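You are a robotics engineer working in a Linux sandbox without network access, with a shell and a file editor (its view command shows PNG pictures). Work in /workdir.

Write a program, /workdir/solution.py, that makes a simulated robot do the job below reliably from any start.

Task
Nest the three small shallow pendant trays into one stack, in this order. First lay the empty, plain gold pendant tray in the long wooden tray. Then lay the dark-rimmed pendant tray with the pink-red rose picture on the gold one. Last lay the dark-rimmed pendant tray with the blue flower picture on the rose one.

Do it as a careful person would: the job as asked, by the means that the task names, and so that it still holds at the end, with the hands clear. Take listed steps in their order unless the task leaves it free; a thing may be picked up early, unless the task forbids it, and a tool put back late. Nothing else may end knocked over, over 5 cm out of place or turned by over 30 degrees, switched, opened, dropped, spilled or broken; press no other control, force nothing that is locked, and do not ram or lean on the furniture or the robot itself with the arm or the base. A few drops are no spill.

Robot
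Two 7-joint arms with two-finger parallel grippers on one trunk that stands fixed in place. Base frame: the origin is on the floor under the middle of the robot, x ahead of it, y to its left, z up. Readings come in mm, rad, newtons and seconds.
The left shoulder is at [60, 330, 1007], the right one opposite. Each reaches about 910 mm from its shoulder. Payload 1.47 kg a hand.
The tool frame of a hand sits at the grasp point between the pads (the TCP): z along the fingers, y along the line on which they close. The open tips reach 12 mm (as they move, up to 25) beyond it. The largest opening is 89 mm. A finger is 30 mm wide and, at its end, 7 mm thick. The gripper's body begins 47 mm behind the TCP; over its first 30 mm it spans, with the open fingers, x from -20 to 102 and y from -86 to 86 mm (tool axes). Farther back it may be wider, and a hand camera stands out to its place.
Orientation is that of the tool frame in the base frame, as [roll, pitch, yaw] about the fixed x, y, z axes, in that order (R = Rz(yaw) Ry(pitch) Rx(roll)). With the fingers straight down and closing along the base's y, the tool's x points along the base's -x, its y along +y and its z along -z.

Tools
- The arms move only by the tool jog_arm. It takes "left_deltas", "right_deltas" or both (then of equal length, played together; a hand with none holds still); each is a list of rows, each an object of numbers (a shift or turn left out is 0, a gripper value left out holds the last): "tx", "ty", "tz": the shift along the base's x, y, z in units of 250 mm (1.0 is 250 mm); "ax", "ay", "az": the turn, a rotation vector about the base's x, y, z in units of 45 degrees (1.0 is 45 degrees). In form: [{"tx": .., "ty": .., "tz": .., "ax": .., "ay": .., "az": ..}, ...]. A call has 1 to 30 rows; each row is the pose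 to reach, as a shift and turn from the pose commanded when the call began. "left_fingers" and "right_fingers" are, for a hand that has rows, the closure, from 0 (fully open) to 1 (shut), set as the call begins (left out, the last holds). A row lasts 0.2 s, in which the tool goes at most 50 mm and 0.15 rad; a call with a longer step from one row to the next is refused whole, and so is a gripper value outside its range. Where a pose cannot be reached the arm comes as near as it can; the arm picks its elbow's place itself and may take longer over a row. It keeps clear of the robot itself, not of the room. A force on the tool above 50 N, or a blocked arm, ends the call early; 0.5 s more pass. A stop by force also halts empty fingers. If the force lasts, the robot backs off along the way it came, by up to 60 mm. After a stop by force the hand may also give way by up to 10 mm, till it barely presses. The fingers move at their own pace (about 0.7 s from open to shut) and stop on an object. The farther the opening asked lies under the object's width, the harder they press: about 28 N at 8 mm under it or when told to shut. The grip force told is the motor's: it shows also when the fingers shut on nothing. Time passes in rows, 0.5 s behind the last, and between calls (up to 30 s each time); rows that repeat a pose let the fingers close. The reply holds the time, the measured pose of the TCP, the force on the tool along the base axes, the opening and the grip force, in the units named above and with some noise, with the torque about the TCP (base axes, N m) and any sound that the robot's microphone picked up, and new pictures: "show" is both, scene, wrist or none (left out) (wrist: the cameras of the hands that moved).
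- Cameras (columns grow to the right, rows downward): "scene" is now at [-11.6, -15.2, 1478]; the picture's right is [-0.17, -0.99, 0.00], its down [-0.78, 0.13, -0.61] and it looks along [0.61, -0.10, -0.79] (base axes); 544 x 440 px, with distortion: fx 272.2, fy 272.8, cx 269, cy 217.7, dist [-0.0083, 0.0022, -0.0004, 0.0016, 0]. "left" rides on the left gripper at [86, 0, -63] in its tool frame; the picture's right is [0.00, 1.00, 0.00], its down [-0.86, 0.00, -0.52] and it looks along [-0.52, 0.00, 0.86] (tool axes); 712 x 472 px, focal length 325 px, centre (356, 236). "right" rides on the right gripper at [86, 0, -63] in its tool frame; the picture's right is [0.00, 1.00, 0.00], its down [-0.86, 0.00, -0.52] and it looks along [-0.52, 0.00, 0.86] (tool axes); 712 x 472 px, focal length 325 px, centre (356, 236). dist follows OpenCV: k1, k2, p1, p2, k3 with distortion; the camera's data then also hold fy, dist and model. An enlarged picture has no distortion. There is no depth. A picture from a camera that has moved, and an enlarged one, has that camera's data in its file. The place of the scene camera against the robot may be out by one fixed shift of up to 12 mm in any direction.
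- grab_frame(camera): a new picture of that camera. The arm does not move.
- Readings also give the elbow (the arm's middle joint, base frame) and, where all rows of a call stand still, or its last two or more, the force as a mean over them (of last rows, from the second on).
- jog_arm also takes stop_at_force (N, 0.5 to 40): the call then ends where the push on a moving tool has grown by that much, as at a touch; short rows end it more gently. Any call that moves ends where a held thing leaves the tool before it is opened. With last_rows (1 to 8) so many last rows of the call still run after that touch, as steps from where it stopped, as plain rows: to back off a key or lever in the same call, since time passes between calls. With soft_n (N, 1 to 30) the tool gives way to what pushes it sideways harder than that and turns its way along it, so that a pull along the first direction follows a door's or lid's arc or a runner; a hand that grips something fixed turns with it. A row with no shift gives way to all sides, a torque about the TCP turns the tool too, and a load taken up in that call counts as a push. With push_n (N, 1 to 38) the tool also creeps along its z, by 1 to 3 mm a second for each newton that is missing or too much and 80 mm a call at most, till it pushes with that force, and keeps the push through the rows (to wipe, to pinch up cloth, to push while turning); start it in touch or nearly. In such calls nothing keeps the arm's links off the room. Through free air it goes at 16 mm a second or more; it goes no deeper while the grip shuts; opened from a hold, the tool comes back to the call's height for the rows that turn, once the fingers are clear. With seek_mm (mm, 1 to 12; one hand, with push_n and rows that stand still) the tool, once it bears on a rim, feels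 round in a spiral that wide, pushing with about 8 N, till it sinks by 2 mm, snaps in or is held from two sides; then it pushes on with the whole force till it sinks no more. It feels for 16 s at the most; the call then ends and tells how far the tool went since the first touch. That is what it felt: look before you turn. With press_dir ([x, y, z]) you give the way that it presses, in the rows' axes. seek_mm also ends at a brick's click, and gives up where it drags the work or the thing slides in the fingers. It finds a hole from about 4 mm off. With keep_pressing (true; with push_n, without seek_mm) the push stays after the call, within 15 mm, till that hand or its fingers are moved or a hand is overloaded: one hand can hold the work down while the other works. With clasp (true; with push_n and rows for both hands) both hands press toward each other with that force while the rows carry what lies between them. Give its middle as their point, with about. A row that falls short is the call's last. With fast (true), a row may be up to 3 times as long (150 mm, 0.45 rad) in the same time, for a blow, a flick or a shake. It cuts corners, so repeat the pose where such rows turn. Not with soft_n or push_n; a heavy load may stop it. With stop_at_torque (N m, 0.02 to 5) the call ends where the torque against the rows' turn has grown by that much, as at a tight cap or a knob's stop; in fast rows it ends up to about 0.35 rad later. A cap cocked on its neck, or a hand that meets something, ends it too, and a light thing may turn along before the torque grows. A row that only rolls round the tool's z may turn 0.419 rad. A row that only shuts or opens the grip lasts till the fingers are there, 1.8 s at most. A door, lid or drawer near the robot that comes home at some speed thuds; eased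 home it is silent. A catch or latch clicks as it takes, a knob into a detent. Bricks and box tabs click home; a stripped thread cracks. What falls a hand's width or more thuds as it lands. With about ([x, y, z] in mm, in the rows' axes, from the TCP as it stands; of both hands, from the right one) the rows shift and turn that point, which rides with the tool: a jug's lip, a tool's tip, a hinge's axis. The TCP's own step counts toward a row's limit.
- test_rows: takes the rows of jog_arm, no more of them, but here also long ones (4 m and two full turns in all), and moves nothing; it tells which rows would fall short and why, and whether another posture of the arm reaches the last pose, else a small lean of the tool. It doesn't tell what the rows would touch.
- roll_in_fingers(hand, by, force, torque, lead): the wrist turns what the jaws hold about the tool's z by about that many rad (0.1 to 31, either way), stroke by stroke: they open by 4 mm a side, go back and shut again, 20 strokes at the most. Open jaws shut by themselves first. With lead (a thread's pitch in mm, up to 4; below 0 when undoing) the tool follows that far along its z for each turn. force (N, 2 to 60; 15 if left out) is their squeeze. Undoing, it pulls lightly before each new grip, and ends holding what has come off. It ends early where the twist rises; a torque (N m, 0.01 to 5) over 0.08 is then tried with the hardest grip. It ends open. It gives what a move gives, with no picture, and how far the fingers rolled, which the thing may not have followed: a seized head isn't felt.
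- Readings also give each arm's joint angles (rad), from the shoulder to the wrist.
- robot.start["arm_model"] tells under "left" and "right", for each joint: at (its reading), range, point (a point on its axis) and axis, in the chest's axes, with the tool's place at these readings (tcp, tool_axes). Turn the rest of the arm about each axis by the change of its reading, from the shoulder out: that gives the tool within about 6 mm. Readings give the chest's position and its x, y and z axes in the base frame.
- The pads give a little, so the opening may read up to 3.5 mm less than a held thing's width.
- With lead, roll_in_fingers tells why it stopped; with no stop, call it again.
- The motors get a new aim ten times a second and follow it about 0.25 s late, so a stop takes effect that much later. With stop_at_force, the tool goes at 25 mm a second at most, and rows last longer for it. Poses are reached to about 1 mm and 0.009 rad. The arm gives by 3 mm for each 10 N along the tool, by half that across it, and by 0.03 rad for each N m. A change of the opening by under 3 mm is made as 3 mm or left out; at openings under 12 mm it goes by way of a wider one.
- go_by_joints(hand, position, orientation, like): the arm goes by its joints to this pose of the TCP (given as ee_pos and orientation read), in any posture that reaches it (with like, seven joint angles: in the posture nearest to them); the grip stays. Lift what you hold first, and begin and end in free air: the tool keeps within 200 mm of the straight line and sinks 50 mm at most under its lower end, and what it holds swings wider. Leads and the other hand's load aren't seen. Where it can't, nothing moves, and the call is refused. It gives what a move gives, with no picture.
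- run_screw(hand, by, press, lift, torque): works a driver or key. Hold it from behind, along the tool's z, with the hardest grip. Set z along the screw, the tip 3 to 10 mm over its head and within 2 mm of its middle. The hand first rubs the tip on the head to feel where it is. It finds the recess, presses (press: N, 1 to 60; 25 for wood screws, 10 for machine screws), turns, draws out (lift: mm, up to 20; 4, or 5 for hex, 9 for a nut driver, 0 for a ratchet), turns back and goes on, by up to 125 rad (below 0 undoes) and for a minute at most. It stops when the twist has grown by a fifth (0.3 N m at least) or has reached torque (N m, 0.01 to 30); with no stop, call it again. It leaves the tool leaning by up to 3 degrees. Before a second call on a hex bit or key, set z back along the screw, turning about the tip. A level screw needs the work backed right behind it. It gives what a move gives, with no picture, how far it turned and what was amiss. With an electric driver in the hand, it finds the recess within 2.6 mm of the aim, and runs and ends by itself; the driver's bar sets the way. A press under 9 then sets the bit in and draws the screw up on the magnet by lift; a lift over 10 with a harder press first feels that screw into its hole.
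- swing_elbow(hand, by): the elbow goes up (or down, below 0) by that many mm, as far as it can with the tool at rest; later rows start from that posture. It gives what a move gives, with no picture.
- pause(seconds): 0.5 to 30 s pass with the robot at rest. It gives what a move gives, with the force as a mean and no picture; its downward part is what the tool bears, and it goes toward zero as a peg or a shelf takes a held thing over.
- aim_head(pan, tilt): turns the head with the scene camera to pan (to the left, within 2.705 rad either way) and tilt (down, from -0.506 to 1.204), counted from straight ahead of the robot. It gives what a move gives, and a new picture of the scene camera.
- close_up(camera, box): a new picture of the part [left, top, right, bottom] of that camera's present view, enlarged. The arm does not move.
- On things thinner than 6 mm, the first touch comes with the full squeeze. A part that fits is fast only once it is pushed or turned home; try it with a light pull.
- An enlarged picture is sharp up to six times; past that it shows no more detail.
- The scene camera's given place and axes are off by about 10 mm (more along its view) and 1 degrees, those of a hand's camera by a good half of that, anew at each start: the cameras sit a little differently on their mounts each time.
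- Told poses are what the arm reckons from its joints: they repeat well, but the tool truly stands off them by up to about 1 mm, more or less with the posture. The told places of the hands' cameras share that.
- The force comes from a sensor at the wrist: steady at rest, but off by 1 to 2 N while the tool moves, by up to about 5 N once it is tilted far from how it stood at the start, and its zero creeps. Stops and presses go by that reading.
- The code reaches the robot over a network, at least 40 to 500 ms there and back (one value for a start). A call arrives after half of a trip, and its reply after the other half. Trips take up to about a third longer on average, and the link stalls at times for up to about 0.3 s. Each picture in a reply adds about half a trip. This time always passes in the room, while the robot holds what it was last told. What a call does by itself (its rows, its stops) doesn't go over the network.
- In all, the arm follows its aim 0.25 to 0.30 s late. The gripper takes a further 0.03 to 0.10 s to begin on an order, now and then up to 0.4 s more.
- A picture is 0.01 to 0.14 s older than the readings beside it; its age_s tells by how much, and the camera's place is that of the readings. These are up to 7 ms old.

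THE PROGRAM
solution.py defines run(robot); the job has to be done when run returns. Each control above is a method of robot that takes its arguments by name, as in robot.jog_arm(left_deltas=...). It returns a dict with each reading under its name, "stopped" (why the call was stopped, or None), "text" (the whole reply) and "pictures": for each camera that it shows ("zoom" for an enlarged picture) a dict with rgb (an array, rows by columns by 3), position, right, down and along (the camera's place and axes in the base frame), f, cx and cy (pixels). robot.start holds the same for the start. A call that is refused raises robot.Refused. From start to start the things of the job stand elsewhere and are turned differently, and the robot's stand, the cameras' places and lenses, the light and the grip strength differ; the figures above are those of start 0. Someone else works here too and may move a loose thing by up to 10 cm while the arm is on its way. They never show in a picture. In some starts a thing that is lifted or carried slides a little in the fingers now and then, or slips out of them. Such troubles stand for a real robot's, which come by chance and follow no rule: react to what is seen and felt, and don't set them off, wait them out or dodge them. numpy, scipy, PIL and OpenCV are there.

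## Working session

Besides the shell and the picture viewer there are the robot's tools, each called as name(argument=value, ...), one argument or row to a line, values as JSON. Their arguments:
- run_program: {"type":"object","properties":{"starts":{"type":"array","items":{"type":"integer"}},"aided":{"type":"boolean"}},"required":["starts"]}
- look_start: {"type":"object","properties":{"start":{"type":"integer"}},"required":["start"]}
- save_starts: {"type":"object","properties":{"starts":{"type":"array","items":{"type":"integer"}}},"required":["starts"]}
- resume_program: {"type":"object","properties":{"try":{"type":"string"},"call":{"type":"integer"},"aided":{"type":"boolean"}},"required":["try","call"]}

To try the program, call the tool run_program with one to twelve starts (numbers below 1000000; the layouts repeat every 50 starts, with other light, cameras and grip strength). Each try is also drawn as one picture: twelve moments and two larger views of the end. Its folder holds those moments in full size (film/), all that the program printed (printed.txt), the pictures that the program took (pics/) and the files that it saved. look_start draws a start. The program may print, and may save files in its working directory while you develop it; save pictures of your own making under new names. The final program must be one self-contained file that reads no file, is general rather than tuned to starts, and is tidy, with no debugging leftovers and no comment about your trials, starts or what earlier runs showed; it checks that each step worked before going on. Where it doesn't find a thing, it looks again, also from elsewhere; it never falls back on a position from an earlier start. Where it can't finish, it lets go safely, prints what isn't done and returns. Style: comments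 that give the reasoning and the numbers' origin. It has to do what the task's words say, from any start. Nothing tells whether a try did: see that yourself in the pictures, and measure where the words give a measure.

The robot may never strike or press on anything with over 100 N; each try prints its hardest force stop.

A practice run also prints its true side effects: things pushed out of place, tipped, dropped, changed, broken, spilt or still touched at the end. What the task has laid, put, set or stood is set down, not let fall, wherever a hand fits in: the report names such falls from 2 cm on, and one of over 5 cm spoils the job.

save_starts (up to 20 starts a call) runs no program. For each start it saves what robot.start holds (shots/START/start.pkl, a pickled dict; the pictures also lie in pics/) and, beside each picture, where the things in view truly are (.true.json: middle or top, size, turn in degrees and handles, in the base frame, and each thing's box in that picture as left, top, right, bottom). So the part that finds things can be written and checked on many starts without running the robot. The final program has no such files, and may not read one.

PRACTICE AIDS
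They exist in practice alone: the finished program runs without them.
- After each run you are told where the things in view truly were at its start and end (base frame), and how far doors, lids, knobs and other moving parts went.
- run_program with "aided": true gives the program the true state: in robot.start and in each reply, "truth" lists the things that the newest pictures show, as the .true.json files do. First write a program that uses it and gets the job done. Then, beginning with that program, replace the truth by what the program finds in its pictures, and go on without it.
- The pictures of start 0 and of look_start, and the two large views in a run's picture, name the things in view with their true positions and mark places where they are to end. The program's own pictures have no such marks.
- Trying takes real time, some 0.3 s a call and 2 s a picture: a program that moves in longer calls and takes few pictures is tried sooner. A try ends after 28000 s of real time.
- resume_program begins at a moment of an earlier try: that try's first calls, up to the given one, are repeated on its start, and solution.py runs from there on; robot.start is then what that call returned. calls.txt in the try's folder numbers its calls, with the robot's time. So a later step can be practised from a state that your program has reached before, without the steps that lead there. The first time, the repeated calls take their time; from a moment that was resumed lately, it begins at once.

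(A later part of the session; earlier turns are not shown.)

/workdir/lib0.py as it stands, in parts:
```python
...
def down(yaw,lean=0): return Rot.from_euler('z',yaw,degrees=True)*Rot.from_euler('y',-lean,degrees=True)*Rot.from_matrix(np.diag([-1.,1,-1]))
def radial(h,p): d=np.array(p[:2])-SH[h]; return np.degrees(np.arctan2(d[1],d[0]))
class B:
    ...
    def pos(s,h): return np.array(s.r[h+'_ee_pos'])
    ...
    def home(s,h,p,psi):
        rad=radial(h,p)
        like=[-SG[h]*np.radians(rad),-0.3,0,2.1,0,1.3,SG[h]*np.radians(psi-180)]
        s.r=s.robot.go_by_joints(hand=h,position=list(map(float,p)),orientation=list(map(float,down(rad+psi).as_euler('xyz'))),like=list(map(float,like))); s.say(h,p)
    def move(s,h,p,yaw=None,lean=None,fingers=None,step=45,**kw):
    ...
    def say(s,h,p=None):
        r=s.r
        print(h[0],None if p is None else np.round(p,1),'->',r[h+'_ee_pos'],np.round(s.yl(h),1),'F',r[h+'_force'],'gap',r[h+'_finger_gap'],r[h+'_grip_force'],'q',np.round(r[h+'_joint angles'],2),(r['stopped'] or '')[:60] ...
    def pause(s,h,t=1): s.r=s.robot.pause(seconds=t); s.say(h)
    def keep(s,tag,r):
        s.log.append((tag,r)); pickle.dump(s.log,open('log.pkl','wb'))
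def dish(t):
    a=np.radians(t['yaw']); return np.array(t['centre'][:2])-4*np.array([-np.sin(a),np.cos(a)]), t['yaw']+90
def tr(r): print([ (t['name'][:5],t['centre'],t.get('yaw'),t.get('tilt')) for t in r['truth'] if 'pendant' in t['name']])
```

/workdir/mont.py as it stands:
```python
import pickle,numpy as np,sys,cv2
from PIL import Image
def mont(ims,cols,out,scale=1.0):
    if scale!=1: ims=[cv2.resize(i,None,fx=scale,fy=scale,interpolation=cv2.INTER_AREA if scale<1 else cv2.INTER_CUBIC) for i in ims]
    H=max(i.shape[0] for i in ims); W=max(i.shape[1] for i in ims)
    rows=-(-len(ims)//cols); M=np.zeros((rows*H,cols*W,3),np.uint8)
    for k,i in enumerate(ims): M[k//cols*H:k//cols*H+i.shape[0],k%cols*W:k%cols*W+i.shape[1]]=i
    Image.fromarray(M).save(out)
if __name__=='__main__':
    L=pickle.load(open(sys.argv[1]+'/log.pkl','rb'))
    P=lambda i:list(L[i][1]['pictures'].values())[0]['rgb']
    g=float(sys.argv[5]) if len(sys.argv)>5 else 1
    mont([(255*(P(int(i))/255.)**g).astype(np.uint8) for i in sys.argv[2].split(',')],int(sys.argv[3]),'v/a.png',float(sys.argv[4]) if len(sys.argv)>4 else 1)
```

View /workdir/v/a.png

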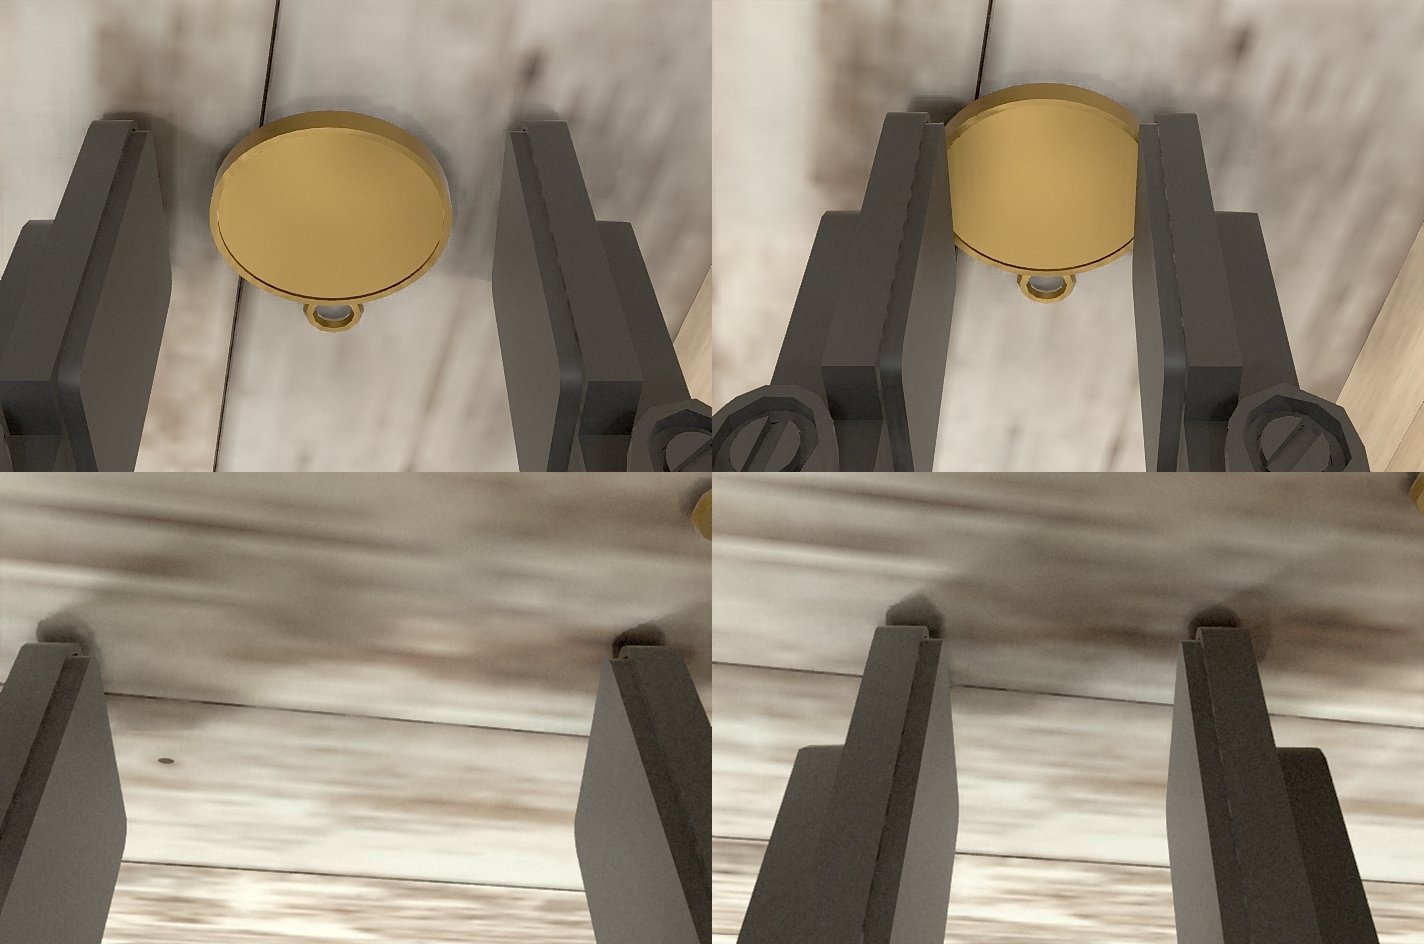

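View /workdir/v/b.png

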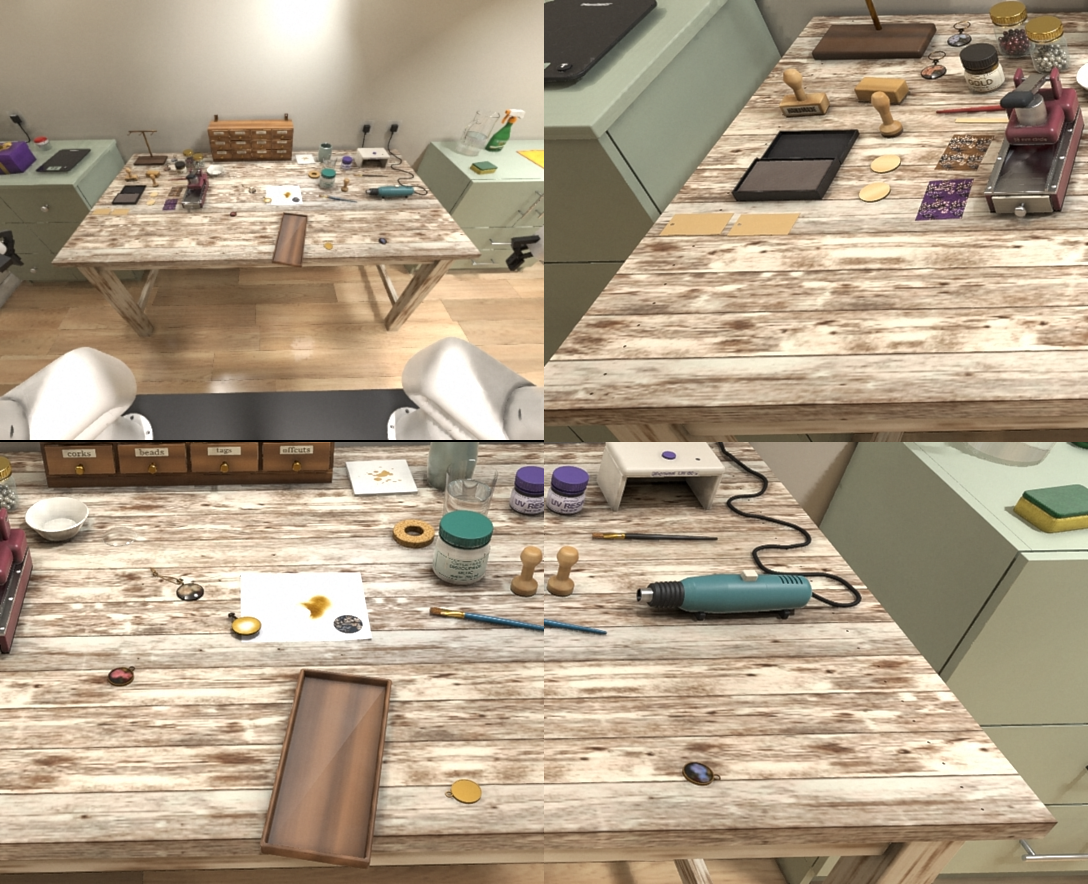

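```bash
cd /workdir; cat lib0.py > solution.py; cat >> solution.py <<'E'
def run(robot):
    b=B(robot)
    T={t['name']:t for t in robot.start['truth']}
    b.home('left',[330,620,1020],30)
    b.home('right',[330,-620,1020],30)
    h='right'
    def truth():
        r=robot.grab_frame(camera=h); tr(r)
        return dish({t['name']:t for t in r['truth']}['empty pendant tray'])
    c,e=dish(T['empty pendant tray']); print(c,e)
    yaw=(e-radial(h,c)-10)%180+10+radial(h,c)
    b.move(h,[*c,900],yaw,0,fingers=0.5)
    for k in range(6):
        b.r=robot.jog_arm(right_deltas=[{'tx':0}]); b.say(h)
    for mode,lean,off in [('plain',0,0),('push',0,0),('lift',0,0),('plain',10,8),('plain',20,10),('plain',30,12)]:
        print('=====',mode,lean)
        b.move(h,[*c,830],yaw,lean,fingers=0.5)
        c,e=truth()
        yaw=(e-radial(h,c)-10)%180+10+radial(h,c)
        R=down(yaw,lean)
        def tcp(dz): return np.array([*c,760+dz])-R.apply([off,0,23.5])
        b.move(h,tcp(10),yaw,lean)
        b.move(h,tcp(-8),step=2,stop_at_force=2)
        if mode=='plain': b.move(h,b.pos(h),fingers=0.72)
        if mode=='lift': b.move(h,b.pos(h)+[0,0,0.8],fingers=0.72)
        if mode=='push': b.r=robot.jog_arm(right_deltas=[{'tx':0}]*5,right_fingers=0.72,push_n=3); b.say(h)
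        b.pause(h,0.5)
        b.move(h,b.pos(h)+[0,0,25],step=8)
        b.keep('z',robot.close_up(camera=h,box=[276,250,436,356]))
        b.move(h,b.pos(h)+[0,-120,0],step=30)
        b.move(h,b.pos(h)+[0,120,0],step=30)
        truth()
        b.move(h,b.pos(h)+[0,0,-18],step=10)
        b.move(h,b.pos(h)+[0,0,-15],step=1.5,stop_at_force=1.5)
        b.move(h,b.pos(h),fingers=0.5)
        b.move(h,b.pos(h)+[0,0,20],step=10)
E
```

```text
(no output)
```

run_program(
  starts=[13],
  aided=true,
)

```text
start 13: the program ran to its end; ended at 126 s after 99 calls; force stops 0; side effects: none; picture: runs/005_start13/film.png
truly, at the start (base frame, mm): empty pendant tray middle [624.0, -234.0, 761.0], turned 9.0 degrees; work tray top [671.0, -98.0, 764.0], turned -12.0 degrees; rose pendant middle [820.0, 143.0, 761.0], turned -129.0 degrees; bluebell pendant middle [643.0, -458.0, 761.0], turned 164.0 degrees; wooden work tray middle [671.0, -98.0, 767.0], turned -12.0 degrees
truly, at the end (base frame, mm): empty pendant tray middle [625.0, -215.0, 761.0], turned 8.0 degrees; work tray top [671.0, -98.0, 764.0], turned -12.0 degrees; rose pendant middle [820.0, 143.0, 761.0], turned -129.0 degrees; bluebell pendant middle [643.0, -458.0, 761.0], turned 164.0 degrees; wooden work tray middle [671.0, -98.0, 767.0], turned -12.0 degrees; flat glue brush middle [908.0, -335.0, 764.0], turned 73.0 degrees; navy backing disc middle [912.0, -141.0, 761.0], turned -90.0 degrees; ochre-inked charm middle [911.0, -4.0, 764.0], turned -52.0 degrees; ink-stained scrap paper middle [953.0, -85.0, 760.0], its own corners [[880.0, -2.0, 760.0], [879.0, -168.0, 763.0], [1025.0, -169.0, 760.0], [1026.0, -3.0, 763.0]], 100% lying open; felt-faced presser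 middle [980.0, -385.0, 792.0], turned -90.0 degrees; decoupage glue jar middle [1025.0, -305.0, 796.0], turned -90.0 degrees; lid middle [1025.0, -305.0, 830.0], turned -90.0 degrees
 1.76  0.12  0.83  1.37] stopped in row 4 (right hand): the force on the tool changed []
r [ 627.5 -235.9  791.8] -> [627.5, -235.9, 791.7] [99.2 20.2] F [0.5, -0.6, 0.7] gap 44.4 0.1 q [-0.32  0.65  0.44  1.76  0.12  0.83  1.37]  []
r [ 627.5 -235.9  811.7] -> [627.5, -235.9, 811.6] [99.  20.2] F [0.6, -0.2, 0.5] gap 44.4 0.0 q [-0.32  0.61  0.44  1.75  0.13  0.87  1.37]  []
===== plain 30
r [ 627.6 -237.   830. ] -> [627.5, -237.0, 830.0] [99.1 30. ] F [0.5, -0.1, 0.6] gap 44.4 0.0 q [-0.44  0.64  0.52  1.71  0.27  0.96  1.25]  []
[('empty', [626.0, -231.0, 761.0], 9.0, 0), ('rose ', [820.0, 143.0, 761.0], -129.0, 0), ('blueb', [643.0, -458.0, 761.0], 164.0, 0)]
r [ 626.8 -236.3  796.4] -> [626.4, -236.1, 797.5] [99.2 30. ] F [0.3, -0.7, 0.2] gap 44.4 0.1 q [-0.42  0.69  0.5   1.73  0.26  0.89  1.22]  []
r [ 626.8 -236.3  778.4] -> [627.2, -235.9, 788.2] [99.1 30. ] F [0.5, 0.1, 1.4] gap 44.4 0.4 q [-0.41  0.71  0.49  1.72  0.26  0.88  1.22] stopped in row 6 (right hand): the force on the tool changed []
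r [ 627.2 -235.9  788.2] -> [627.7, -236.4, 789.5] [98.9 29.9] F [0.8, -1.1, 3.8] gap 25.2 0.0 q [-0.41  0.71  0.49  1.72  0.26  0.88  1.22]  []
r None -> [627.7, -236.4, 789.5] [99.1 29.9] F [0.7, -1.0, 3.9] gap 25.2 0.1 q [-0.41  0.71  0.49  1.72  0.26  0.88  1.22]  []
r [ 627.7 -236.4  814.5] -> [626.7, -236.4, 812.5] [99.1 29.9] F [0.6, -0.2, 0.8] gap 25.2 0.0 q [-0.42  0.66  0.5   1.72  0.27  0.92  1.23]  []
r [ 626.7 -356.4  812.5] -> [626.8, -356.3, 812.6] [99.1 30. ] F [0.5, -0.2, 0.5] gap 25.2 0.1 q [-0.56  0.7   0.42  1.62  0.25  1.07  1.07]  []
r [ 626.8 -236.3  812.6] -> [627.2, -236.8, 813.1] [99.  29.8] F [1.0, -0.7, 0.3] gap 25.2 0.0 q [-0.41  0.66  0.49  1.72  0.28  0.92  1.23]  []
[('empty', [625.0, -215.0, 761.0], 8.0, 0), ('rose ', [820.0, 143.0, 761.0], -129.0, 0), ('blueb', [643.0, -458.0, 761.0], 164.0, 0)]
r [ 627.2 -236.8  795.1] -> [627.0, -236.1, 795.1] [99.1 30. ] F [0.5, -0.2, 1.0] gap 25.2 0.0 q [-0.4   0.7   0.48  1.72  0.28  0.89  1.22]  []
r [ 627.  -236.1  780.1] -> [627.0, -236.3, 789.4] [99.1 30. ] F [0.4, 0.2, 1.6] gap 25.2 0.0 q [-0.4   0.7   0.48  1.72  0.28  0.88  1.21] stopped in row 6 (right hand): the force on the tool changed []
r [ 627.  -236.3  789.4] -> [627.0, -236.3, 789.4] [99.1 29.9] F [0.3, 0.3, 1.1] gap 44.4 0.1 q [-0.4   0.7   0.48  1.72  0.28  0.88  1.21]  []
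r [ 627.  -236.3  809.4] -> [626.6, -236.5, 808.7] [99.  29.9] F [0.4, 0.1, 0.8] gap 44.4 0.0 q [-0.41  0.67  0.48  1.72  0.28  0.92  1.22]  []
```

```bash
cd /workdir; sed 's/ q \[[^]]*\]//; s/stopped in row.*/STOP/; s/, (.rose.*//' runs/005_start13/printed.txt | cut -c1-150 | head -74; python3 mont.py runs/005_start13 0,1,2,3,4,5 3 0.7 0.6
```

```text
l [ 330  620 1020] -> [330.7, 619.7, 1019.7] [77.2 -0.1] F [0.5, 0.2, 0.0] gap 88.7 0.1  []
r [ 330 -620 1020] -> [329.7, -619.6, 1020.2] [-17.1   0.1] F [0.1, -0.5, 0.3] gap 88.7 0.0  []
[ 624.62573786 -237.95075336] 99.0
r [ 624.6 -238.   900. ] -> [624.5, -239.1, 900.0] [99.1 -0.3] F [0.2, -0.3, 0.2] gap 44.7 0.0  []
r None -> [624.5, -238.9, 900.1] [99.1 -0.3] F [0.1, -0.6, 0.4] gap 44.7 0.1  []
r None -> [624.5, -238.9, 900.1] [99.1 -0.3] F [0.3, -0.3, 0.6] gap 44.7 0.0  []
r None -> [624.5, -239.0, 900.1] [99.1 -0.3] F [0.0, -0.3, 0.2] gap 44.7 0.0  []
r None -> [624.5, -239.0, 900.1] [99.1 -0.3] F [0.0, -0.4, 0.1] gap 44.7 0.1  []
r None -> [624.5, -239.0, 900.1] [99.1 -0.3] F [0.1, -0.6, -0.1] gap 44.7 0.1  []
r None -> [624.6, -239.0, 900.1] [99.1 -0.3] F [0.1, -0.8, 0.3] gap 44.7 0.0  []
===== plain 0
r [ 624.6 -238.   830. ] -> [624.9, -237.3, 829.6] [99.1  0.2] F [-0.1, -0.3, 0.4] gap 44.7 0.1  []
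[('empty', [624.0, -234.0, 761.0], 9.0, 0)
r [ 624.6 -238.   793.5] -> [625.3, -237.3, 794.6] [99.1  0.2] F [0.1, 0.1, 0.1] gap 44.7 0.0  []
r [ 624.6 -238.   775.5] -> [624.8, -238.0, 783.6] [99. -0.] F [0.2, -0.5, 0.1] gap 44.7 0.2 STOP
r [ 624.8 -238.   783.6] -> [624.9, -238.4, 785.0] [99.1 -0. ] F [0.4, 0.3, 2.5] gap 31.9 21.8  []
r None -> [624.9, -238.6, 785.0] [99. -0.] F [0.4, 0.3, 2.8] gap 31.9 22.2  []
r [ 624.9 -238.6  810. ] -> [624.3, -238.7, 809.2] [99. -0.] F [0.6, -0.3, -0.1] gap 31.9 22.2  []
r [ 624.3 -358.7  809.2] -> [624.6, -357.7, 808.3] [99.2 -0. ] F [0.5, 0.1, -0.4] gap 31.9 21.7  []
r [ 624.6 -237.7  808.3] -> [624.2, -239.2, 808.4] [99.  -0.1] F [0.1, -0.2, -0.2] gap 31.9 21.7  []
[('empty', [623.0, -234.0, 785.0], 9.0, 0)
r [ 624.2 -239.2  790.4] -> [624.3, -238.2, 790.8] [99.1 -0. ] F [0.1, -0.6, -0.2] gap 31.9 21.7  []
r [ 624.3 -238.2  775.8] -> [624.3, -238.3, 785.1] [99.  0.] F [0.3, -0.5, 0.3] gap 31.9 21.6 STOP
r [ 624.3 -238.3  785.1] -> [624.3, -238.3, 785.1] [99.1 -0. ] F [0.3, -0.3, 0.1] gap 44.4 0.0  []
r [ 624.3 -238.3  805.1] -> [623.9, -238.3, 804.7] [99.1 -0. ] F [0.6, -0.6, -0.1] gap 44.7 0.1  []
===== push 0
r [ 624.6 -238.   830. ] -> [624.3, -237.9, 829.7] [99.  0.] F [0.4, -0.8, -0.2] gap 44.4 0.1  []
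[('empty', [624.0, -235.0, 761.0], 9.0, 0)
r [ 624.6 -239.   793.5] -> [625.1, -239.0, 794.2] [99.  0.] F [0.5, -0.6, -0.1] gap 44.4 0.1  []
r [ 624.6 -239.   775.5] -> [625.3, -238.9, 783.6] [99.  0.] F [0.2, -0.4, 0.4] gap 44.7 0.0 STOP
r None -> [625.8, -239.1, 785.2] [98.6 -0. ] F [0.9, -0.3, 2.8] gap 31.9 22.0  []
r None -> [625.8, -239.1, 785.2] [98.6 -0. ] F [0.3, -0.4, 3.3] gap 31.9 22.1  []
r [ 625.8 -239.1  810.2] -> [625.3, -239.1, 808.3] [98.6 -0. ] F [0.4, -0.6, -0.3] gap 31.9 22.0  []
r [ 625.3 -359.1  808.3] -> [625.0, -359.4, 808.1] [98.7 -0.1] F [0.3, -0.6, -0.5] gap 31.9 21.9  []
r [ 625.  -239.4  808.1] -> [625.5, -240.0, 808.0] [98.7 -0.1] F [0.5, -1.0, 0.0] gap 31.9 21.8  []
[('empty', [624.0, -235.0, 784.0], 9.0, 0)
r [ 625.5 -240.   790. ] -> [625.4, -239.2, 790.6] [98.7 -0. ] F [0.5, -0.5, 0.0] gap 31.9 21.7  []
r [ 625.4 -239.2  775.6] -> [625.1, -238.8, 785.0] [98.7 -0. ] F [0.8, -0.5, 0.3] gap 31.9 22.4 STOP
r [ 625.1 -238.8  785. ] -> [625.1, -238.8, 784.9] [98.7 -0. ] F [0.7, -0.2, 0.2] gap 44.4 0.1  []
r [ 625.1 -238.8  804.9] -> [625.2, -239.0, 805.0] [98.7 -0.1] F [0.6, -0.7, -0.1] gap 44.7 0.1  []
===== lift 0
r [ 624.6 -239.   830. ] -> [624.6, -239.3, 830.2] [99.2 -0. ] F [0.4, -0.3, -0.2] gap 44.4 0.1  []
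[('empty', [624.0, -235.0, 761.0], 9.0, 0)
r [ 624.6 -239.   793.5] -> [624.0, -238.9, 793.5] [99.2 -0.1] F [0.2, -0.4, -0.3] gap 44.4 0.0  []
r [ 624.6 -239.   775.5] -> [625.5, -238.8, 783.8] [98.7 -0. ] F [0.3, -0.3, 0.3] gap 44.7 0.0 STOP
r [ 625.5 -238.8  784.6] -> [624.5, -238.4, 784.9] [98.7 -0. ] F [0.0, 0.1, 2.3] gap 31.9 22.5  []
r None -> [624.5, -238.4, 784.9] [98.7 -0. ] F [0.1, 0.0, 2.5] gap 31.9 21.4  []
r [ 624.5 -238.4  809.9] -> [624.7, -238.9, 809.3] [98.7 -0. ] F [0.4, -0.3, 0.0] gap 31.9 22.1  []
r [ 624.7 -358.9  809.3] -> [624.4, -358.8, 809.1] [98.8 -0. ] F [0.3, -0.4, -0.2] gap 31.9 21.5  []
r [ 624.4 -238.8  809.1] -> [625.0, -239.4, 809.5] [98.6 -0.1] F [0.3, -0.7, 0.1] gap 31.9 21.8  []
[('empty', [624.0, -234.0, 786.0], 9.0, 0)
r [ 625.  -239.4  791.5] -> [625.0, -238.8, 791.7] [98.7 -0. ] F [0.5, -0.2, 0.2] gap 31.9 21.8  []
r [ 625.  -238.8  776.7] -> [624.6, -238.5, 785.1] [98.7 -0. ] F [0.4, -0.4, 0.4] gap 31.9 22.1 STOP
r [ 624.6 -238.5  785.1] -> [624.6, -238.5, 785.0] [98.7 -0. ] F [0.3, -0.6, 0.1] gap 44.4 0.0  []
r [ 624.6 -238.5  805. ] -> [624.3, -238.7, 804.9] [98.7 -0. ] F [0.1, -0.4, 0.1] gap 44.7 0.0  []
===== plain 10
r [ 624.6 -239.   830. ] -> [625.4, -238.9, 830.4] [99.2  9.9] F [0.2, -0.4, 0.0] gap 44.7 0.1  []
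[('empty', [624.0, -235.0, 761.0], 9.0, 0)
r [ 624.  -235.2  794.5] -> [623.8, -235.4, 794.6] [99.2 10.1] F [1.1, -0.4, 0.0] gap 44.4 0.1  []
r [ 624.  -235.2  776.5] -> [624.0, -235.4, 786.3] [99.2 10.1] F [0.4, -0.3, 0.7] gap 44.4 0.1 STOP
r [ 624.  -235.4  786.3] -> [625.1, -235.5, 789.5] [99.1 10.1] F [0.5, -0.8, 5.3] gap 25.5 0.1  []
r None -> [625.1, -235.5, 789.5] [99.1 10.1] F [0.5, -0.7, 5.5] gap 25.5 0.3  []
r [ 625.1 -235.5  814.5] -> [623.7, -235.2, 811.2] [99.2 10.2] F [0.0, -0.2, 0.3] gap 25.2 0.0  []
r [ 623.7 -355.2  811.2] -> [623.8, -354.7, 811.3] [99.3 10.4] F [0.9, 0.2, 0.4] gap 25.2 0.0  []
r [ 623.8 -234.7  811.3] -> [623.6, -236.1, 811.1] [98.9 10.1] F [0.1, -0.8, 0.3] gap 25.2 0.1  []
[('empty', [626.0, -233.0, 761.0], 9.0, 0)
r [ 623.6 -236.1  793.1] -> [623.6, -235.9, 792.8] [99.2 10.2] F [0.4, -0.2, 0.4] gap 25.2 0.2  []
r [ 623.6 -235.9  777.8] -> [624.0, -235.5, 790.4] [99.2 10.2] F [0.7, -0.8, 0.7] gap 25.2 0.1 STOP
r [ 624.  -235.5  790.4] -> [624.0, -235.5, 790.4] [99.2 10.2] F [0.6, -0.5, 0.4] gap 44.4 0.1  []
r [ 624.  -235.5  810.4] -> [624.0, -235.5, 810.0] [99.2 10.2] F [0.5, -0.5, 0.5] gap 44.4 0.1  []
===== plain 20
r [ 624.6 -239.   830. ] -> [624.5, -238.3, 830.5] [98.8 19.7] F [0.6, -0.4, 0.5] gap 44.4 0.0  []
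[('empty', [627.0, -233.0, 761.0], 9.0, 0)
r [ 627.4 -235.6  795.5] -> [627.0, -236.1, 795.3] [98.8 20.4] F [0.8, -0.5, 0.5] gap 44.4 0.0  []
```

View /workdir/v/a.png

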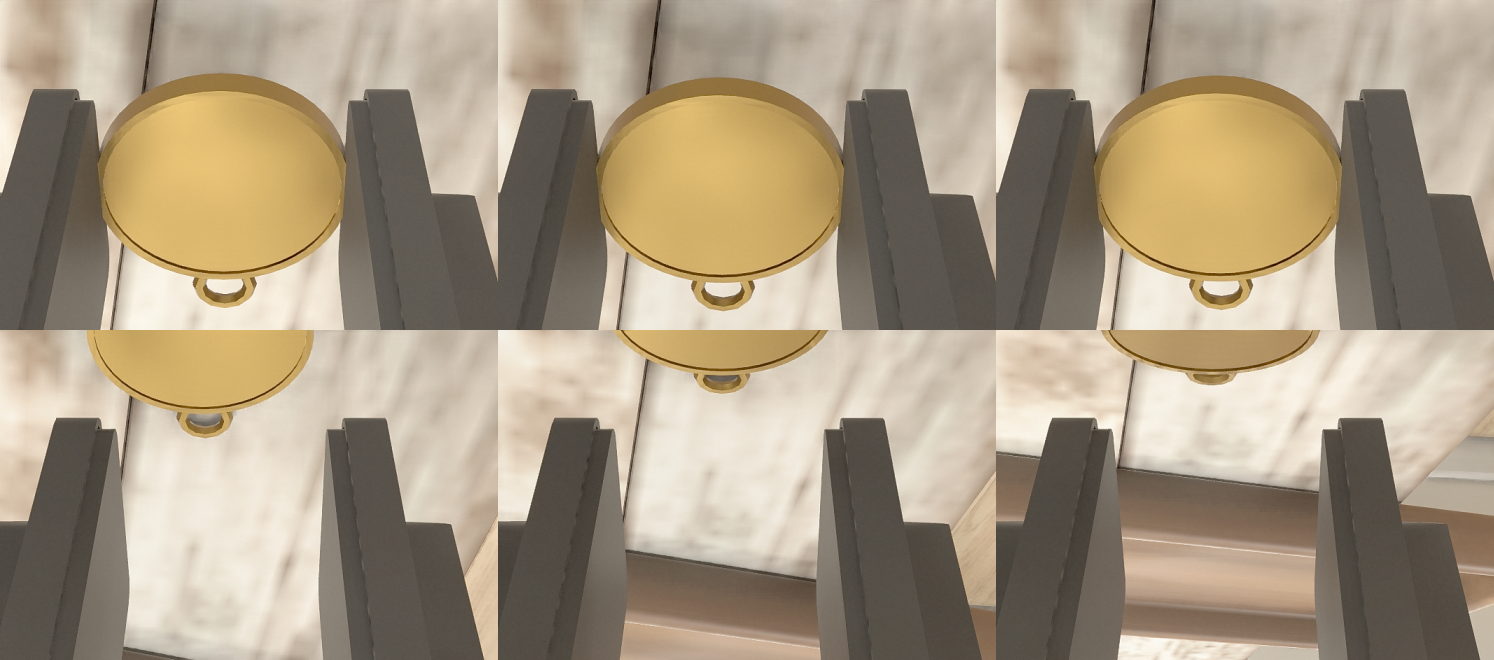

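```bash
cd /workdir; cat > lib1.py <<'E'
import numpy as np, pickle, cv2
from scipy.spatial.transform import Rotation as Rot
DOWN = Rot.from_matrix(np.diag([-1.0, 1.0, -1.0]))
TIP=25.0
LOG=[]
def keep(tag,r,**k):
    LOG.append((tag,r,k))
def dump(): pickle.dump(LOG,open('log.pkl','wb'))
class Arm:
    def __init__(s,robot,side):
        s.robot,s.side=robot,side
        s.shoulder=np.array(robot.start['arm_model'][side]['point'][0][:2]); s.sign=1 if side=='left' else -1
        s.reply=robot.start
    def read(s,k): return s.reply[s.side+'_'+k]
    @property
    def rot(s): return Rot.from_euler('xyz',s.read('orientation'))
    @property
    def tip(s): return np.array(s.read('ee_pos'))+s.rot.apply([0,0,TIP])
    def bearing(s,p): d=np.array(p[:2])-s.shoulder; return np.degrees(np.arctan2(d[1],d[0]))
    def dist(s,p): return np.linalg.norm(np.array(p[:2])-s.shoulder)
    def att(s,p,tw,lean): return Rot.from_euler('ZYZ',[s.bearing(p),-lean,tw],degrees=True)*DOWN
    def clip(s,p,r):
        p=np.array(p,float); d=s.dist(p)
        if d>r: p[:2]=s.shoulder+(p[:2]-s.shoulder)*r/d
        return p
    def home(s):
        p=np.array([330,620.*s.sign,995]); R=s.att(p,40,0)
        like=[-s.sign*np.radians(s.bearing(p)),-0.3,0,2.2,0,1.25,s.sign*np.radians(40-180)]
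        s.reply=s.robot.go_by_joints(hand=s.side,position=(p-R.apply([0,0,TIP])).tolist(),orientation=R.as_euler('xyz').tolist(),like=[float(v) for v in like])
        s.aim,s.twist,s.lean=p,40.,0.; s.say()
    def park(s):
        s.move([*s.aim[:2],max(s.aim[2],860)] if s.lean else s.clip([*s.aim[:2],max(s.aim[2],860)],690)); s.move([330,620.*s.sign,995],40,0,gap=89)
    def move(s,p,twist=None,lean=None,gap=None,step=45,**kw):
        a=np.array([*s.aim,s.twist,s.lean]); b=np.array([*p,s.twist if twist is None else twist,s.lean if lean is None else lean])
        turn=abs(b[3]-a[3]+s.bearing(b)-s.bearing(a))+abs(b[4]-a[4])
        n=int(max(1,np.ceil(np.linalg.norm(b[:3]-a[:3])/step),np.ceil(turn/7)))
        path=[a+(b-a)*k/n for k in range(1,n+1)]
        while path:
            part,path=path[:24],path[24:]
            R0=s.att(s.aim,s.twist,s.lean); t0=s.aim-R0.apply([0,0,TIP]); rows=[]
            for q in part:
                R=s.att(q,q[3],q[4]); d=q[:3]-R.apply([0,0,TIP])-t0
                rows.append(dict(zip(('tx','ty','tz','ax','ay','az'),[*(d/250).tolist(),*((R*R0.inv()).as_rotvec(degrees=True)/45).tolist()])))
            args={s.side+'_deltas':rows,**kw}
            if path: args.pop('show',None)
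            if gap is not None: args[s.side+'_fingers']=float(np.clip(1-gap/89.,0,1))
            s.reply=s.robot.jog_arm(**args)
            q=part[-1]
            if s.reply['stopped']:
                d=b[:3]-a[:3]; q=a+(b-a)*np.dot(s.tip-a[:3],d)/max(np.dot(d,d),1e-6); path=[]
            s.aim,s.twist,s.lean=q[:3].copy(),q[3],q[4]
            if 'push_n' in kw: s.aim=s.tip
            s.say()
        return s.reply
    def say(s):
        r=s.reply
        print(s.side[0],round(r['time_s'],1),np.round(s.aim,1),round(s.twist),round(s.lean),'err',np.round(s.tip-s.aim,1),np.round((s.rot*s.att(s.aim,s.twist,s.lean).inv()).as_rotvec(degrees=True),1),'F',s.read('force'),'gap',s.read('finger_gap'),s.read('grip_force'),'q',np.round(s.read('joint angles'),2),(r['stopped'] or '')[:90],[l for l in r['text'].split('\n') if 'reach' in l or 'sound' in l or 'heard' in l] or '')
def dish(t):
    a=np.radians(t['yaw']); return np.array(t['centre'][:2])-4*np.array([-np.sin(a),np.cos(a)]), t['yaw']+90
def tr(r): print([ (t['name'][:5],t['centre'],t.get('yaw'),t.get('tilt')) for t in r['truth'] if 'pendant' in t['name'] or 'wooden' in t['name']])
def project(pic,P):
    d=np.atleast_2d(P)-pic['position']; z=d@pic['along']
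    return np.stack([pic['cx']+pic['f']*(d@pic['right'])/z,pic['cy']+pic.get('fy',pic['f'])*(d@pic['down'])/z],-1)
E
cat lib1.py > solution.py; cat >> solution.py <<'E'
NAMES=['empty pendant tray','rose pendant','bluebell pendant']
def run(robot):
    try: job(robot)
    finally: dump()
def job(robot):
    arms=[Arm(robot,'left'),Arm(robot,'right')]
    for a in arms: a.home()
    r=robot.aim_head(pan=0,tilt=0.75); keep('head',r); sc=r['pictures']['scene']
    T={}
    def upd(r):
        for t in r.get('truth',[]):
            if 'yaw' in t: T[t['name']]=t
    upd(r)
    for y in (470,0,-470):
        uv=project(sc,np.array([[x,y+dy,760] for x in (430,980) for dy in (-270,270)]))
        keep('tile',robot.close_up(camera='scene',box=[int(v) for v in (*np.maximum(uv.min(0),0),*np.minimum(uv.max(0),[544,440]))]))
    def look(a,tag,P=None,half=30,**k):
        r=robot.grab_frame(camera=a.side) if 'pictures' not in a.reply or a.side not in a.reply['pictures'] else a.reply
        upd(r); tr(r); keep(tag,r,arm=a.reply,side=a.side,**k)
        if P is not None: zoom(a,tag,P,half,**k)
    def zoom(a,tag,P,half=30,**k):
        pic=a.reply['pictures'][a.side]
        uv=project(pic,np.array([[P[0]+half*np.cos(t),P[1]+half*np.sin(t),P[2]] for t in np.arange(12)*np.pi/6]))
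        box=[int(v) for v in (*np.maximum(uv.min(0),0),*np.minimum(uv.max(0),[712,472]))]
        if box[2]-box[0]>10 and box[3]-box[1]>10:
            keep(tag+'z',robot.close_up(camera=a.side,box=box),arm={k:v for k,v in a.reply.items() if k!='pictures'},side=a.side,P=P,**k)
    w=np.array(T['wooden work tray']['centre'],float); ya=np.radians(T['wooden work tray']['yaw'])
    spots=[w[:2]+t*np.array([np.cos(ya),np.sin(ya)]) for t in range(-70,71,10)]
    spot=min(spots,key=lambda p:sum(max(0,a.dist(p)-680) for a in arms)+5*max(0,min(a.dist(p) for a in arms)-680)+0.05*np.linalg.norm(p-w[:2]))
    top=764; first=True
    for n in NAMES:
        for attempt in range(5):
            c,e=dish(T[n]); 
            ok=[a for a in arms if a.dist(c)<700 and a.dist(spot)<700]
            a=min(ok or arms,key=lambda a:a.dist(c))
            print('==',n,attempt,a.side,c,a.dist(c),a.dist(spot))
            for o in arms:
                if o is not a and o.aim[0]>340: o.park()
            if first:
                a.move(a.clip([*w[:2],960],660),40,0,gap=89,show='wrist'); look(a,'tray'); first=False
            a.move(a.clip([*c,890],680),40,0,gap=89,show='wrist'); look(a,'high',[*c,762],name=n)
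            c,e=dish(T[n])
            if a.dist(c)>700:
                lean=max(20,np.degrees(np.arcsin((a.dist(c)-670)/260)))
                u=(c-a.shoulder)/a.dist(c); p=c+u*14*np.cos(np.radians(lean)); z=763+15*np.sin(np.radians(lean))
                a.move(a.clip([*c,890],680),180,0,gap=0)
                a.move([*p,z+45],180,lean,show='wrist'); look(a,'draglook',[*c,762],name=n)
                a.move([*p,z+8]); a.move([*p,z-8],step=2,stop_at_force=2)
                goal=a.aim-[*(u*(a.dist(c)-670)),0]
                if a.side=='left': a.move(goal-[0,0,0.5],step=8)
                else: a.move(goal,step=8,push_n=2)
                a.move(a.aim+[0,0,45],show='wrist'); look(a,'dragged'); print('drag wanted',c-u*(a.dist(c)-670),'got',dish(T[n]))
                a.move(a.clip([*a.aim[:2],890],680),180,0)
                continue
            tw=min((t for t in range(20,341,2) if abs((a.bearing(c)+t-e+90)%180-90)<12),key=lambda t:min(t,360-t))
            a.move(a.aim,tw)
            a.move([*c,797],tw,gap=45,show='wrist'); look(a,'low',[*c,762],name=n)
            c2,e=dish(T[n])
            if np.linalg.norm(c2-c)>3: continue
            base=T[n]['centre'][2]-1
            a.move([*c,base+7]); a.move([*c,base-8],step=2,stop_at_force=2,show='wrist'); look(a,'touch',[*c,762],name=n)
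            a.move(a.aim,gap=22)
            a.move([*c,785],step=8)
            if a.read('finger_gap')<29: print('MISSED'); a.move([*c,850],gap=89); continue
            relay=a.dist(spot)>700
            to=np.array([620,0.]) if relay else spot
            if relay:
                cand=[np.array([x,y]) for x in range(580,700,10) for y in range(-200,200,10) if all(o.dist([x,y])<690 for o in arms)]
                def clr(p):
                    d=p-w[:2]; l=[abs(d@[np.cos(ya),np.sin(ya)])-135,abs(d@[-np.sin(ya),np.cos(ya)])-55]; return max(l)
                to=max(cand,key=lambda p:min(clr(p),60))
            ptw=40 if a.twist<180 else 320
            back=a.att(to,ptw,0).apply([1,0,0])[:2]
            a.move([*(to-28*back),785],ptw,step=25,show='wrist'); look(a,'sight',[*(to-14*back),778],half=48,name=n)
            if a.read('finger_gap')<29: print('LOST'); a.move([*a.aim[:2],850],gap=89,show='wrist'); look(a,'lost'); continue
            a.move([*to,785],step=10); a.move([*to,top+5],step=8); a.move([*to,752],step=1.5,stop_at_force=1.5)
            a.move(a.aim,gap=45); a.move([*to,812],step=15,show='wrist'); look(a,'placed',[*to,top+3],name=n)
            a.move(a.clip([*to,880],690),gap=89)
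            if not relay: top+=3; break
    for a in arms: a.park()
    keep('end',robot.close_up(camera='scene',box=[200,170,340,280]))
E
```

```text
(no output)
```

run_program(
  starts=[1,5,13,15],
  aided=true,
)

```text
start 1: the program crashed; ended at 7 s after 6 calls; force stops 0; side effects: none; picture: runs/006_start1/film.png
truly, at the start (base frame, mm): empty pendant tray middle [717.0, -260.0, 761.0], turned -11.0 degrees; work tray top [709.0, 223.0, 764.0], turned 1.0 degrees; rose pendant middle [600.0, 420.0, 761.0], turned -161.0 degrees; bluebell pendant middle [629.0, -319.0, 761.0], turned -154.0 degrees; wooden work tray middle [709.0, 223.0, 767.0], turned 1.0 degrees; heat tool switch middle [830.0, -555.0, 814.0], slid to 0.0 (shut 0.0, open 10.0); craft heat tool middle [830.0, -531.0, 786.0], turned -90.0 degrees
truly, at the end (base frame, mm): empty pendant tray middle [717.0, -260.0, 761.0], turned -11.0 degrees; work tray top [709.0, 223.0, 764.0], turned 1.0 degrees; rose pendant middle [600.0, 420.0, 761.0], turned -161.0 degrees; bluebell pendant middle [629.0, -319.0, 761.0], turned -154.0 degrees
truly, parts that move: heat tool switch slides from 0 (shut) to 10 (open) mm: 0 at the start, 0 to 0 on the way, 0 at the end
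l 2.6 [330. 620. 995.] 40 0 err [-0.5  0.5  0.3] [-0.  -0.1 -0.2] F [0.1, 0.2, 0.3] gap 88.8 0.1 q [-0.77 -0.28 -0.04  2.17 -0.01  1.24 -2.44]  
r 4.7 [ 330. -620.  995.] 40 0 err [ 0.8 -0.4  0.3] [ 0.2 -0.   0.1] F [0.2, -0.2, 0.1] gap 88.8 0.0 q [-0.81 -0.27 -0.01  2.17  0.    1.25  2.44]  
Traceback (most recent call last):
  File "solution.py", line 66, in run
    try: job(robot)
         ~~~^^^^^^^
  File "solution.py", line 90, in job
    w=np.array(T['wooden work tray']['centre'],float); ya=np.radians(T['wooden work tray']['yaw'])
               ~^^^^^^^^^^^^^^^^^^^^
KeyError: 'wooden work tray'

start 5: the program crashed; ended at 13 s after 6 calls; force stops 0; side effects: none; picture: runs/006_start5/film.png
truly, at the start (base frame, mm): empty pendant tray middle [778.0, -70.0, 761.0], turned -110.0 degrees; work tray top [619.0, 67.0, 764.0], turned -91.0 degrees; rose pendant middle [736.0, 218.0, 761.0], turned 30.0 degrees; bluebell pendant middle [539.0, -286.0, 761.0], turned -18.0 degrees; wooden work tray middle [619.0, 67.0, 767.0], turned -91.0 degrees
truly, at the end (base frame, mm): empty pendant tray middle [778.0, -70.0, 761.0], turned -110.0 degrees; work tray top [619.0, 67.0, 764.0], turned -91.0 degrees; rose pendant middle [736.0, 218.0, 761.0], turned 30.0 degrees; bluebell pendant middle [539.0, -286.0, 761.0], turned -18.0 degrees
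l 2.6 [330. 620. 995.] 40 0 err [-0.5 -0.   0.2] [-0.1  0.1  0.1] F [-0.1, 0.0, -0.2] gap 88.7 0.1 q [-0.77 -0.27 -0.04  2.17 -0.01  1.25 -2.43]  
r 9.2 [ 330. -620.  995.] 40 0 err [ 0.2 -0.5 -0.2] [-0.2  0.  -0. ] F [0.0, 0.3, 0.1] gap 88.7 0.1 q [-0.78 -0.28 -0.04  2.17 -0.01  1.24  2.45]  
Traceback (most recent call last):
  File "solution.py", line 66, in run
    try: job(robot)
         ~~~^^^^^^^
  File "solution.py", line 90, in job
    w=np.array(T['wooden work tray']['centre'],float); ya=np.radians(T['wooden work tray']['yaw'])
               ~^^^^^^^^^^^^^^^^^^^^
KeyError: 'wooden work tray'

start 13: the program crashed; ended at 11 s after 6 calls; force stops 0; side effects: none; picture: runs/006_start13/film.png
truly, at the start (base frame, mm): empty pendant tray middle [624.0, -234.0, 761.0], turned 9.0 degrees; work tray top [671.0, -98.0, 764.0], turned -12.0 degrees; rose pendant middle [820.0, 143.0, 761.0], turned -129.0 degrees; bluebell pendant middle [643.0, -458.0, 761.0], turned 164.0 degrees; wooden work tray middle [671.0, -98.0, 767.0], turned -12.0 degrees
truly, at the end (base frame, mm): empty pendant tray middle [624.0, -234.0, 761.0], turned 9.0 degrees; work tray top [671.0, -98.0, 764.0], turned -12.0 degrees; rose pendant middle [820.0, 143.0, 761.0], turned -129.0 degrees; bluebell pendant middle [643.0, -458.0, 761.0], turned 164.0 degrees
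l 2.2 [330. 620. 995.] 40 0 err [-0.5  0.2  0. ] [-0.2  0.1  0.1] F [0.2, 0.5, -0.1] gap 88.7 0.1 q [-0.78 -0.27 -0.04  2.17 -0.01  1.25 -2.43]  
r 8.8 [ 330. -620.  995.] 40 0 err [-0.2 -0.3 -0.3] [-0.   0.1 -0.2] F [0.3, -0.5, -0.3] gap 88.7 0.1 q [-0.78 -0.27 -0.03  2.17 -0.01  1.24  2.46]  
Traceback (most recent call last):
  File "solution.py", line 66, in run
    try: job(robot)
         ~~~^^^^^^^
  File "solution.py", line 90, in job
    w=np.array(T['wooden work tray']['centre'],float); ya=np.radians(T['wooden work tray']['yaw'])
               ~^^^^^^^^^^^^^^^^^^^^
KeyError: 'wooden work tray'

start 15: the program crashed; ended at 10 s after 6 calls; force stops 0; side effects: none; picture: runs/006_start15/film.png
truly, at the start (base frame, mm): empty pendant tray middle [797.0, -180.0, 761.0], turned 104.0 degrees; work tray top [705.0, -25.0, 764.0], turned -25.0 degrees; bluebell pendant middle [825.0, -287.0, 761.0], turned 23.0 degrees; wooden work tray middle [705.0, -25.0, 767.0], turned -25.0 degrees
truly, at the end (base frame, mm): empty pendant tray middle [797.0, -180.0, 761.0], turned 104.0 degrees; work tray top [705.0, -25.0, 764.0], turned -25.0 degrees; rose pendant middle [799.0, 308.0, 761.0], turned -56.0 degrees; bluebell pendant middle [825.0, -287.0, 761.0], turned 23.0 degrees
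l 2.4 [330. 620. 995.] 40 0 err [-0.2  0.   0.3] [0.1 0.1 0.3] F [0.1, -0.2, 0.1] gap 88.7 0.1 q [-0.78 -0.28 -0.03  2.17 -0.01  1.24 -2.43]  
r 8.9 [ 330. -620.  995.] 40 0 err [-0.2 -0.1  0.4] [-0.   0.  -0.2] F [-0.1, 0.2, -0.2] gap 88.7 0.0 q [-0.78 -0.27 -0.03  2.17 -0.01  1.25  2.45]  
Traceback (most recent call last):
  File "solution.py", line 66, in run
    try: job(robot)
         ~~~^^^^^^^
  File "solution.py", line 90, in job
    w=np.array(T['wooden work tray']['centre'],float); ya=np.radians(T['wooden work tray']['yaw'])
               ~^^^^^^^^^^^^^^^^^^^^
KeyError: 'wooden work tray'
```

```bash
cd /workdir; sed -i "s/T\['wooden work tray'\]\['centre'\]/T['work tray']['top']/; s/T\['wooden work tray'\]\['yaw'\]/T['work tray']['yaw']/; s/or 'wooden' in t\['name'\]\])/])/" solution.py lib1.py; cp solution.py collect.py
```

```text
(no output)
```

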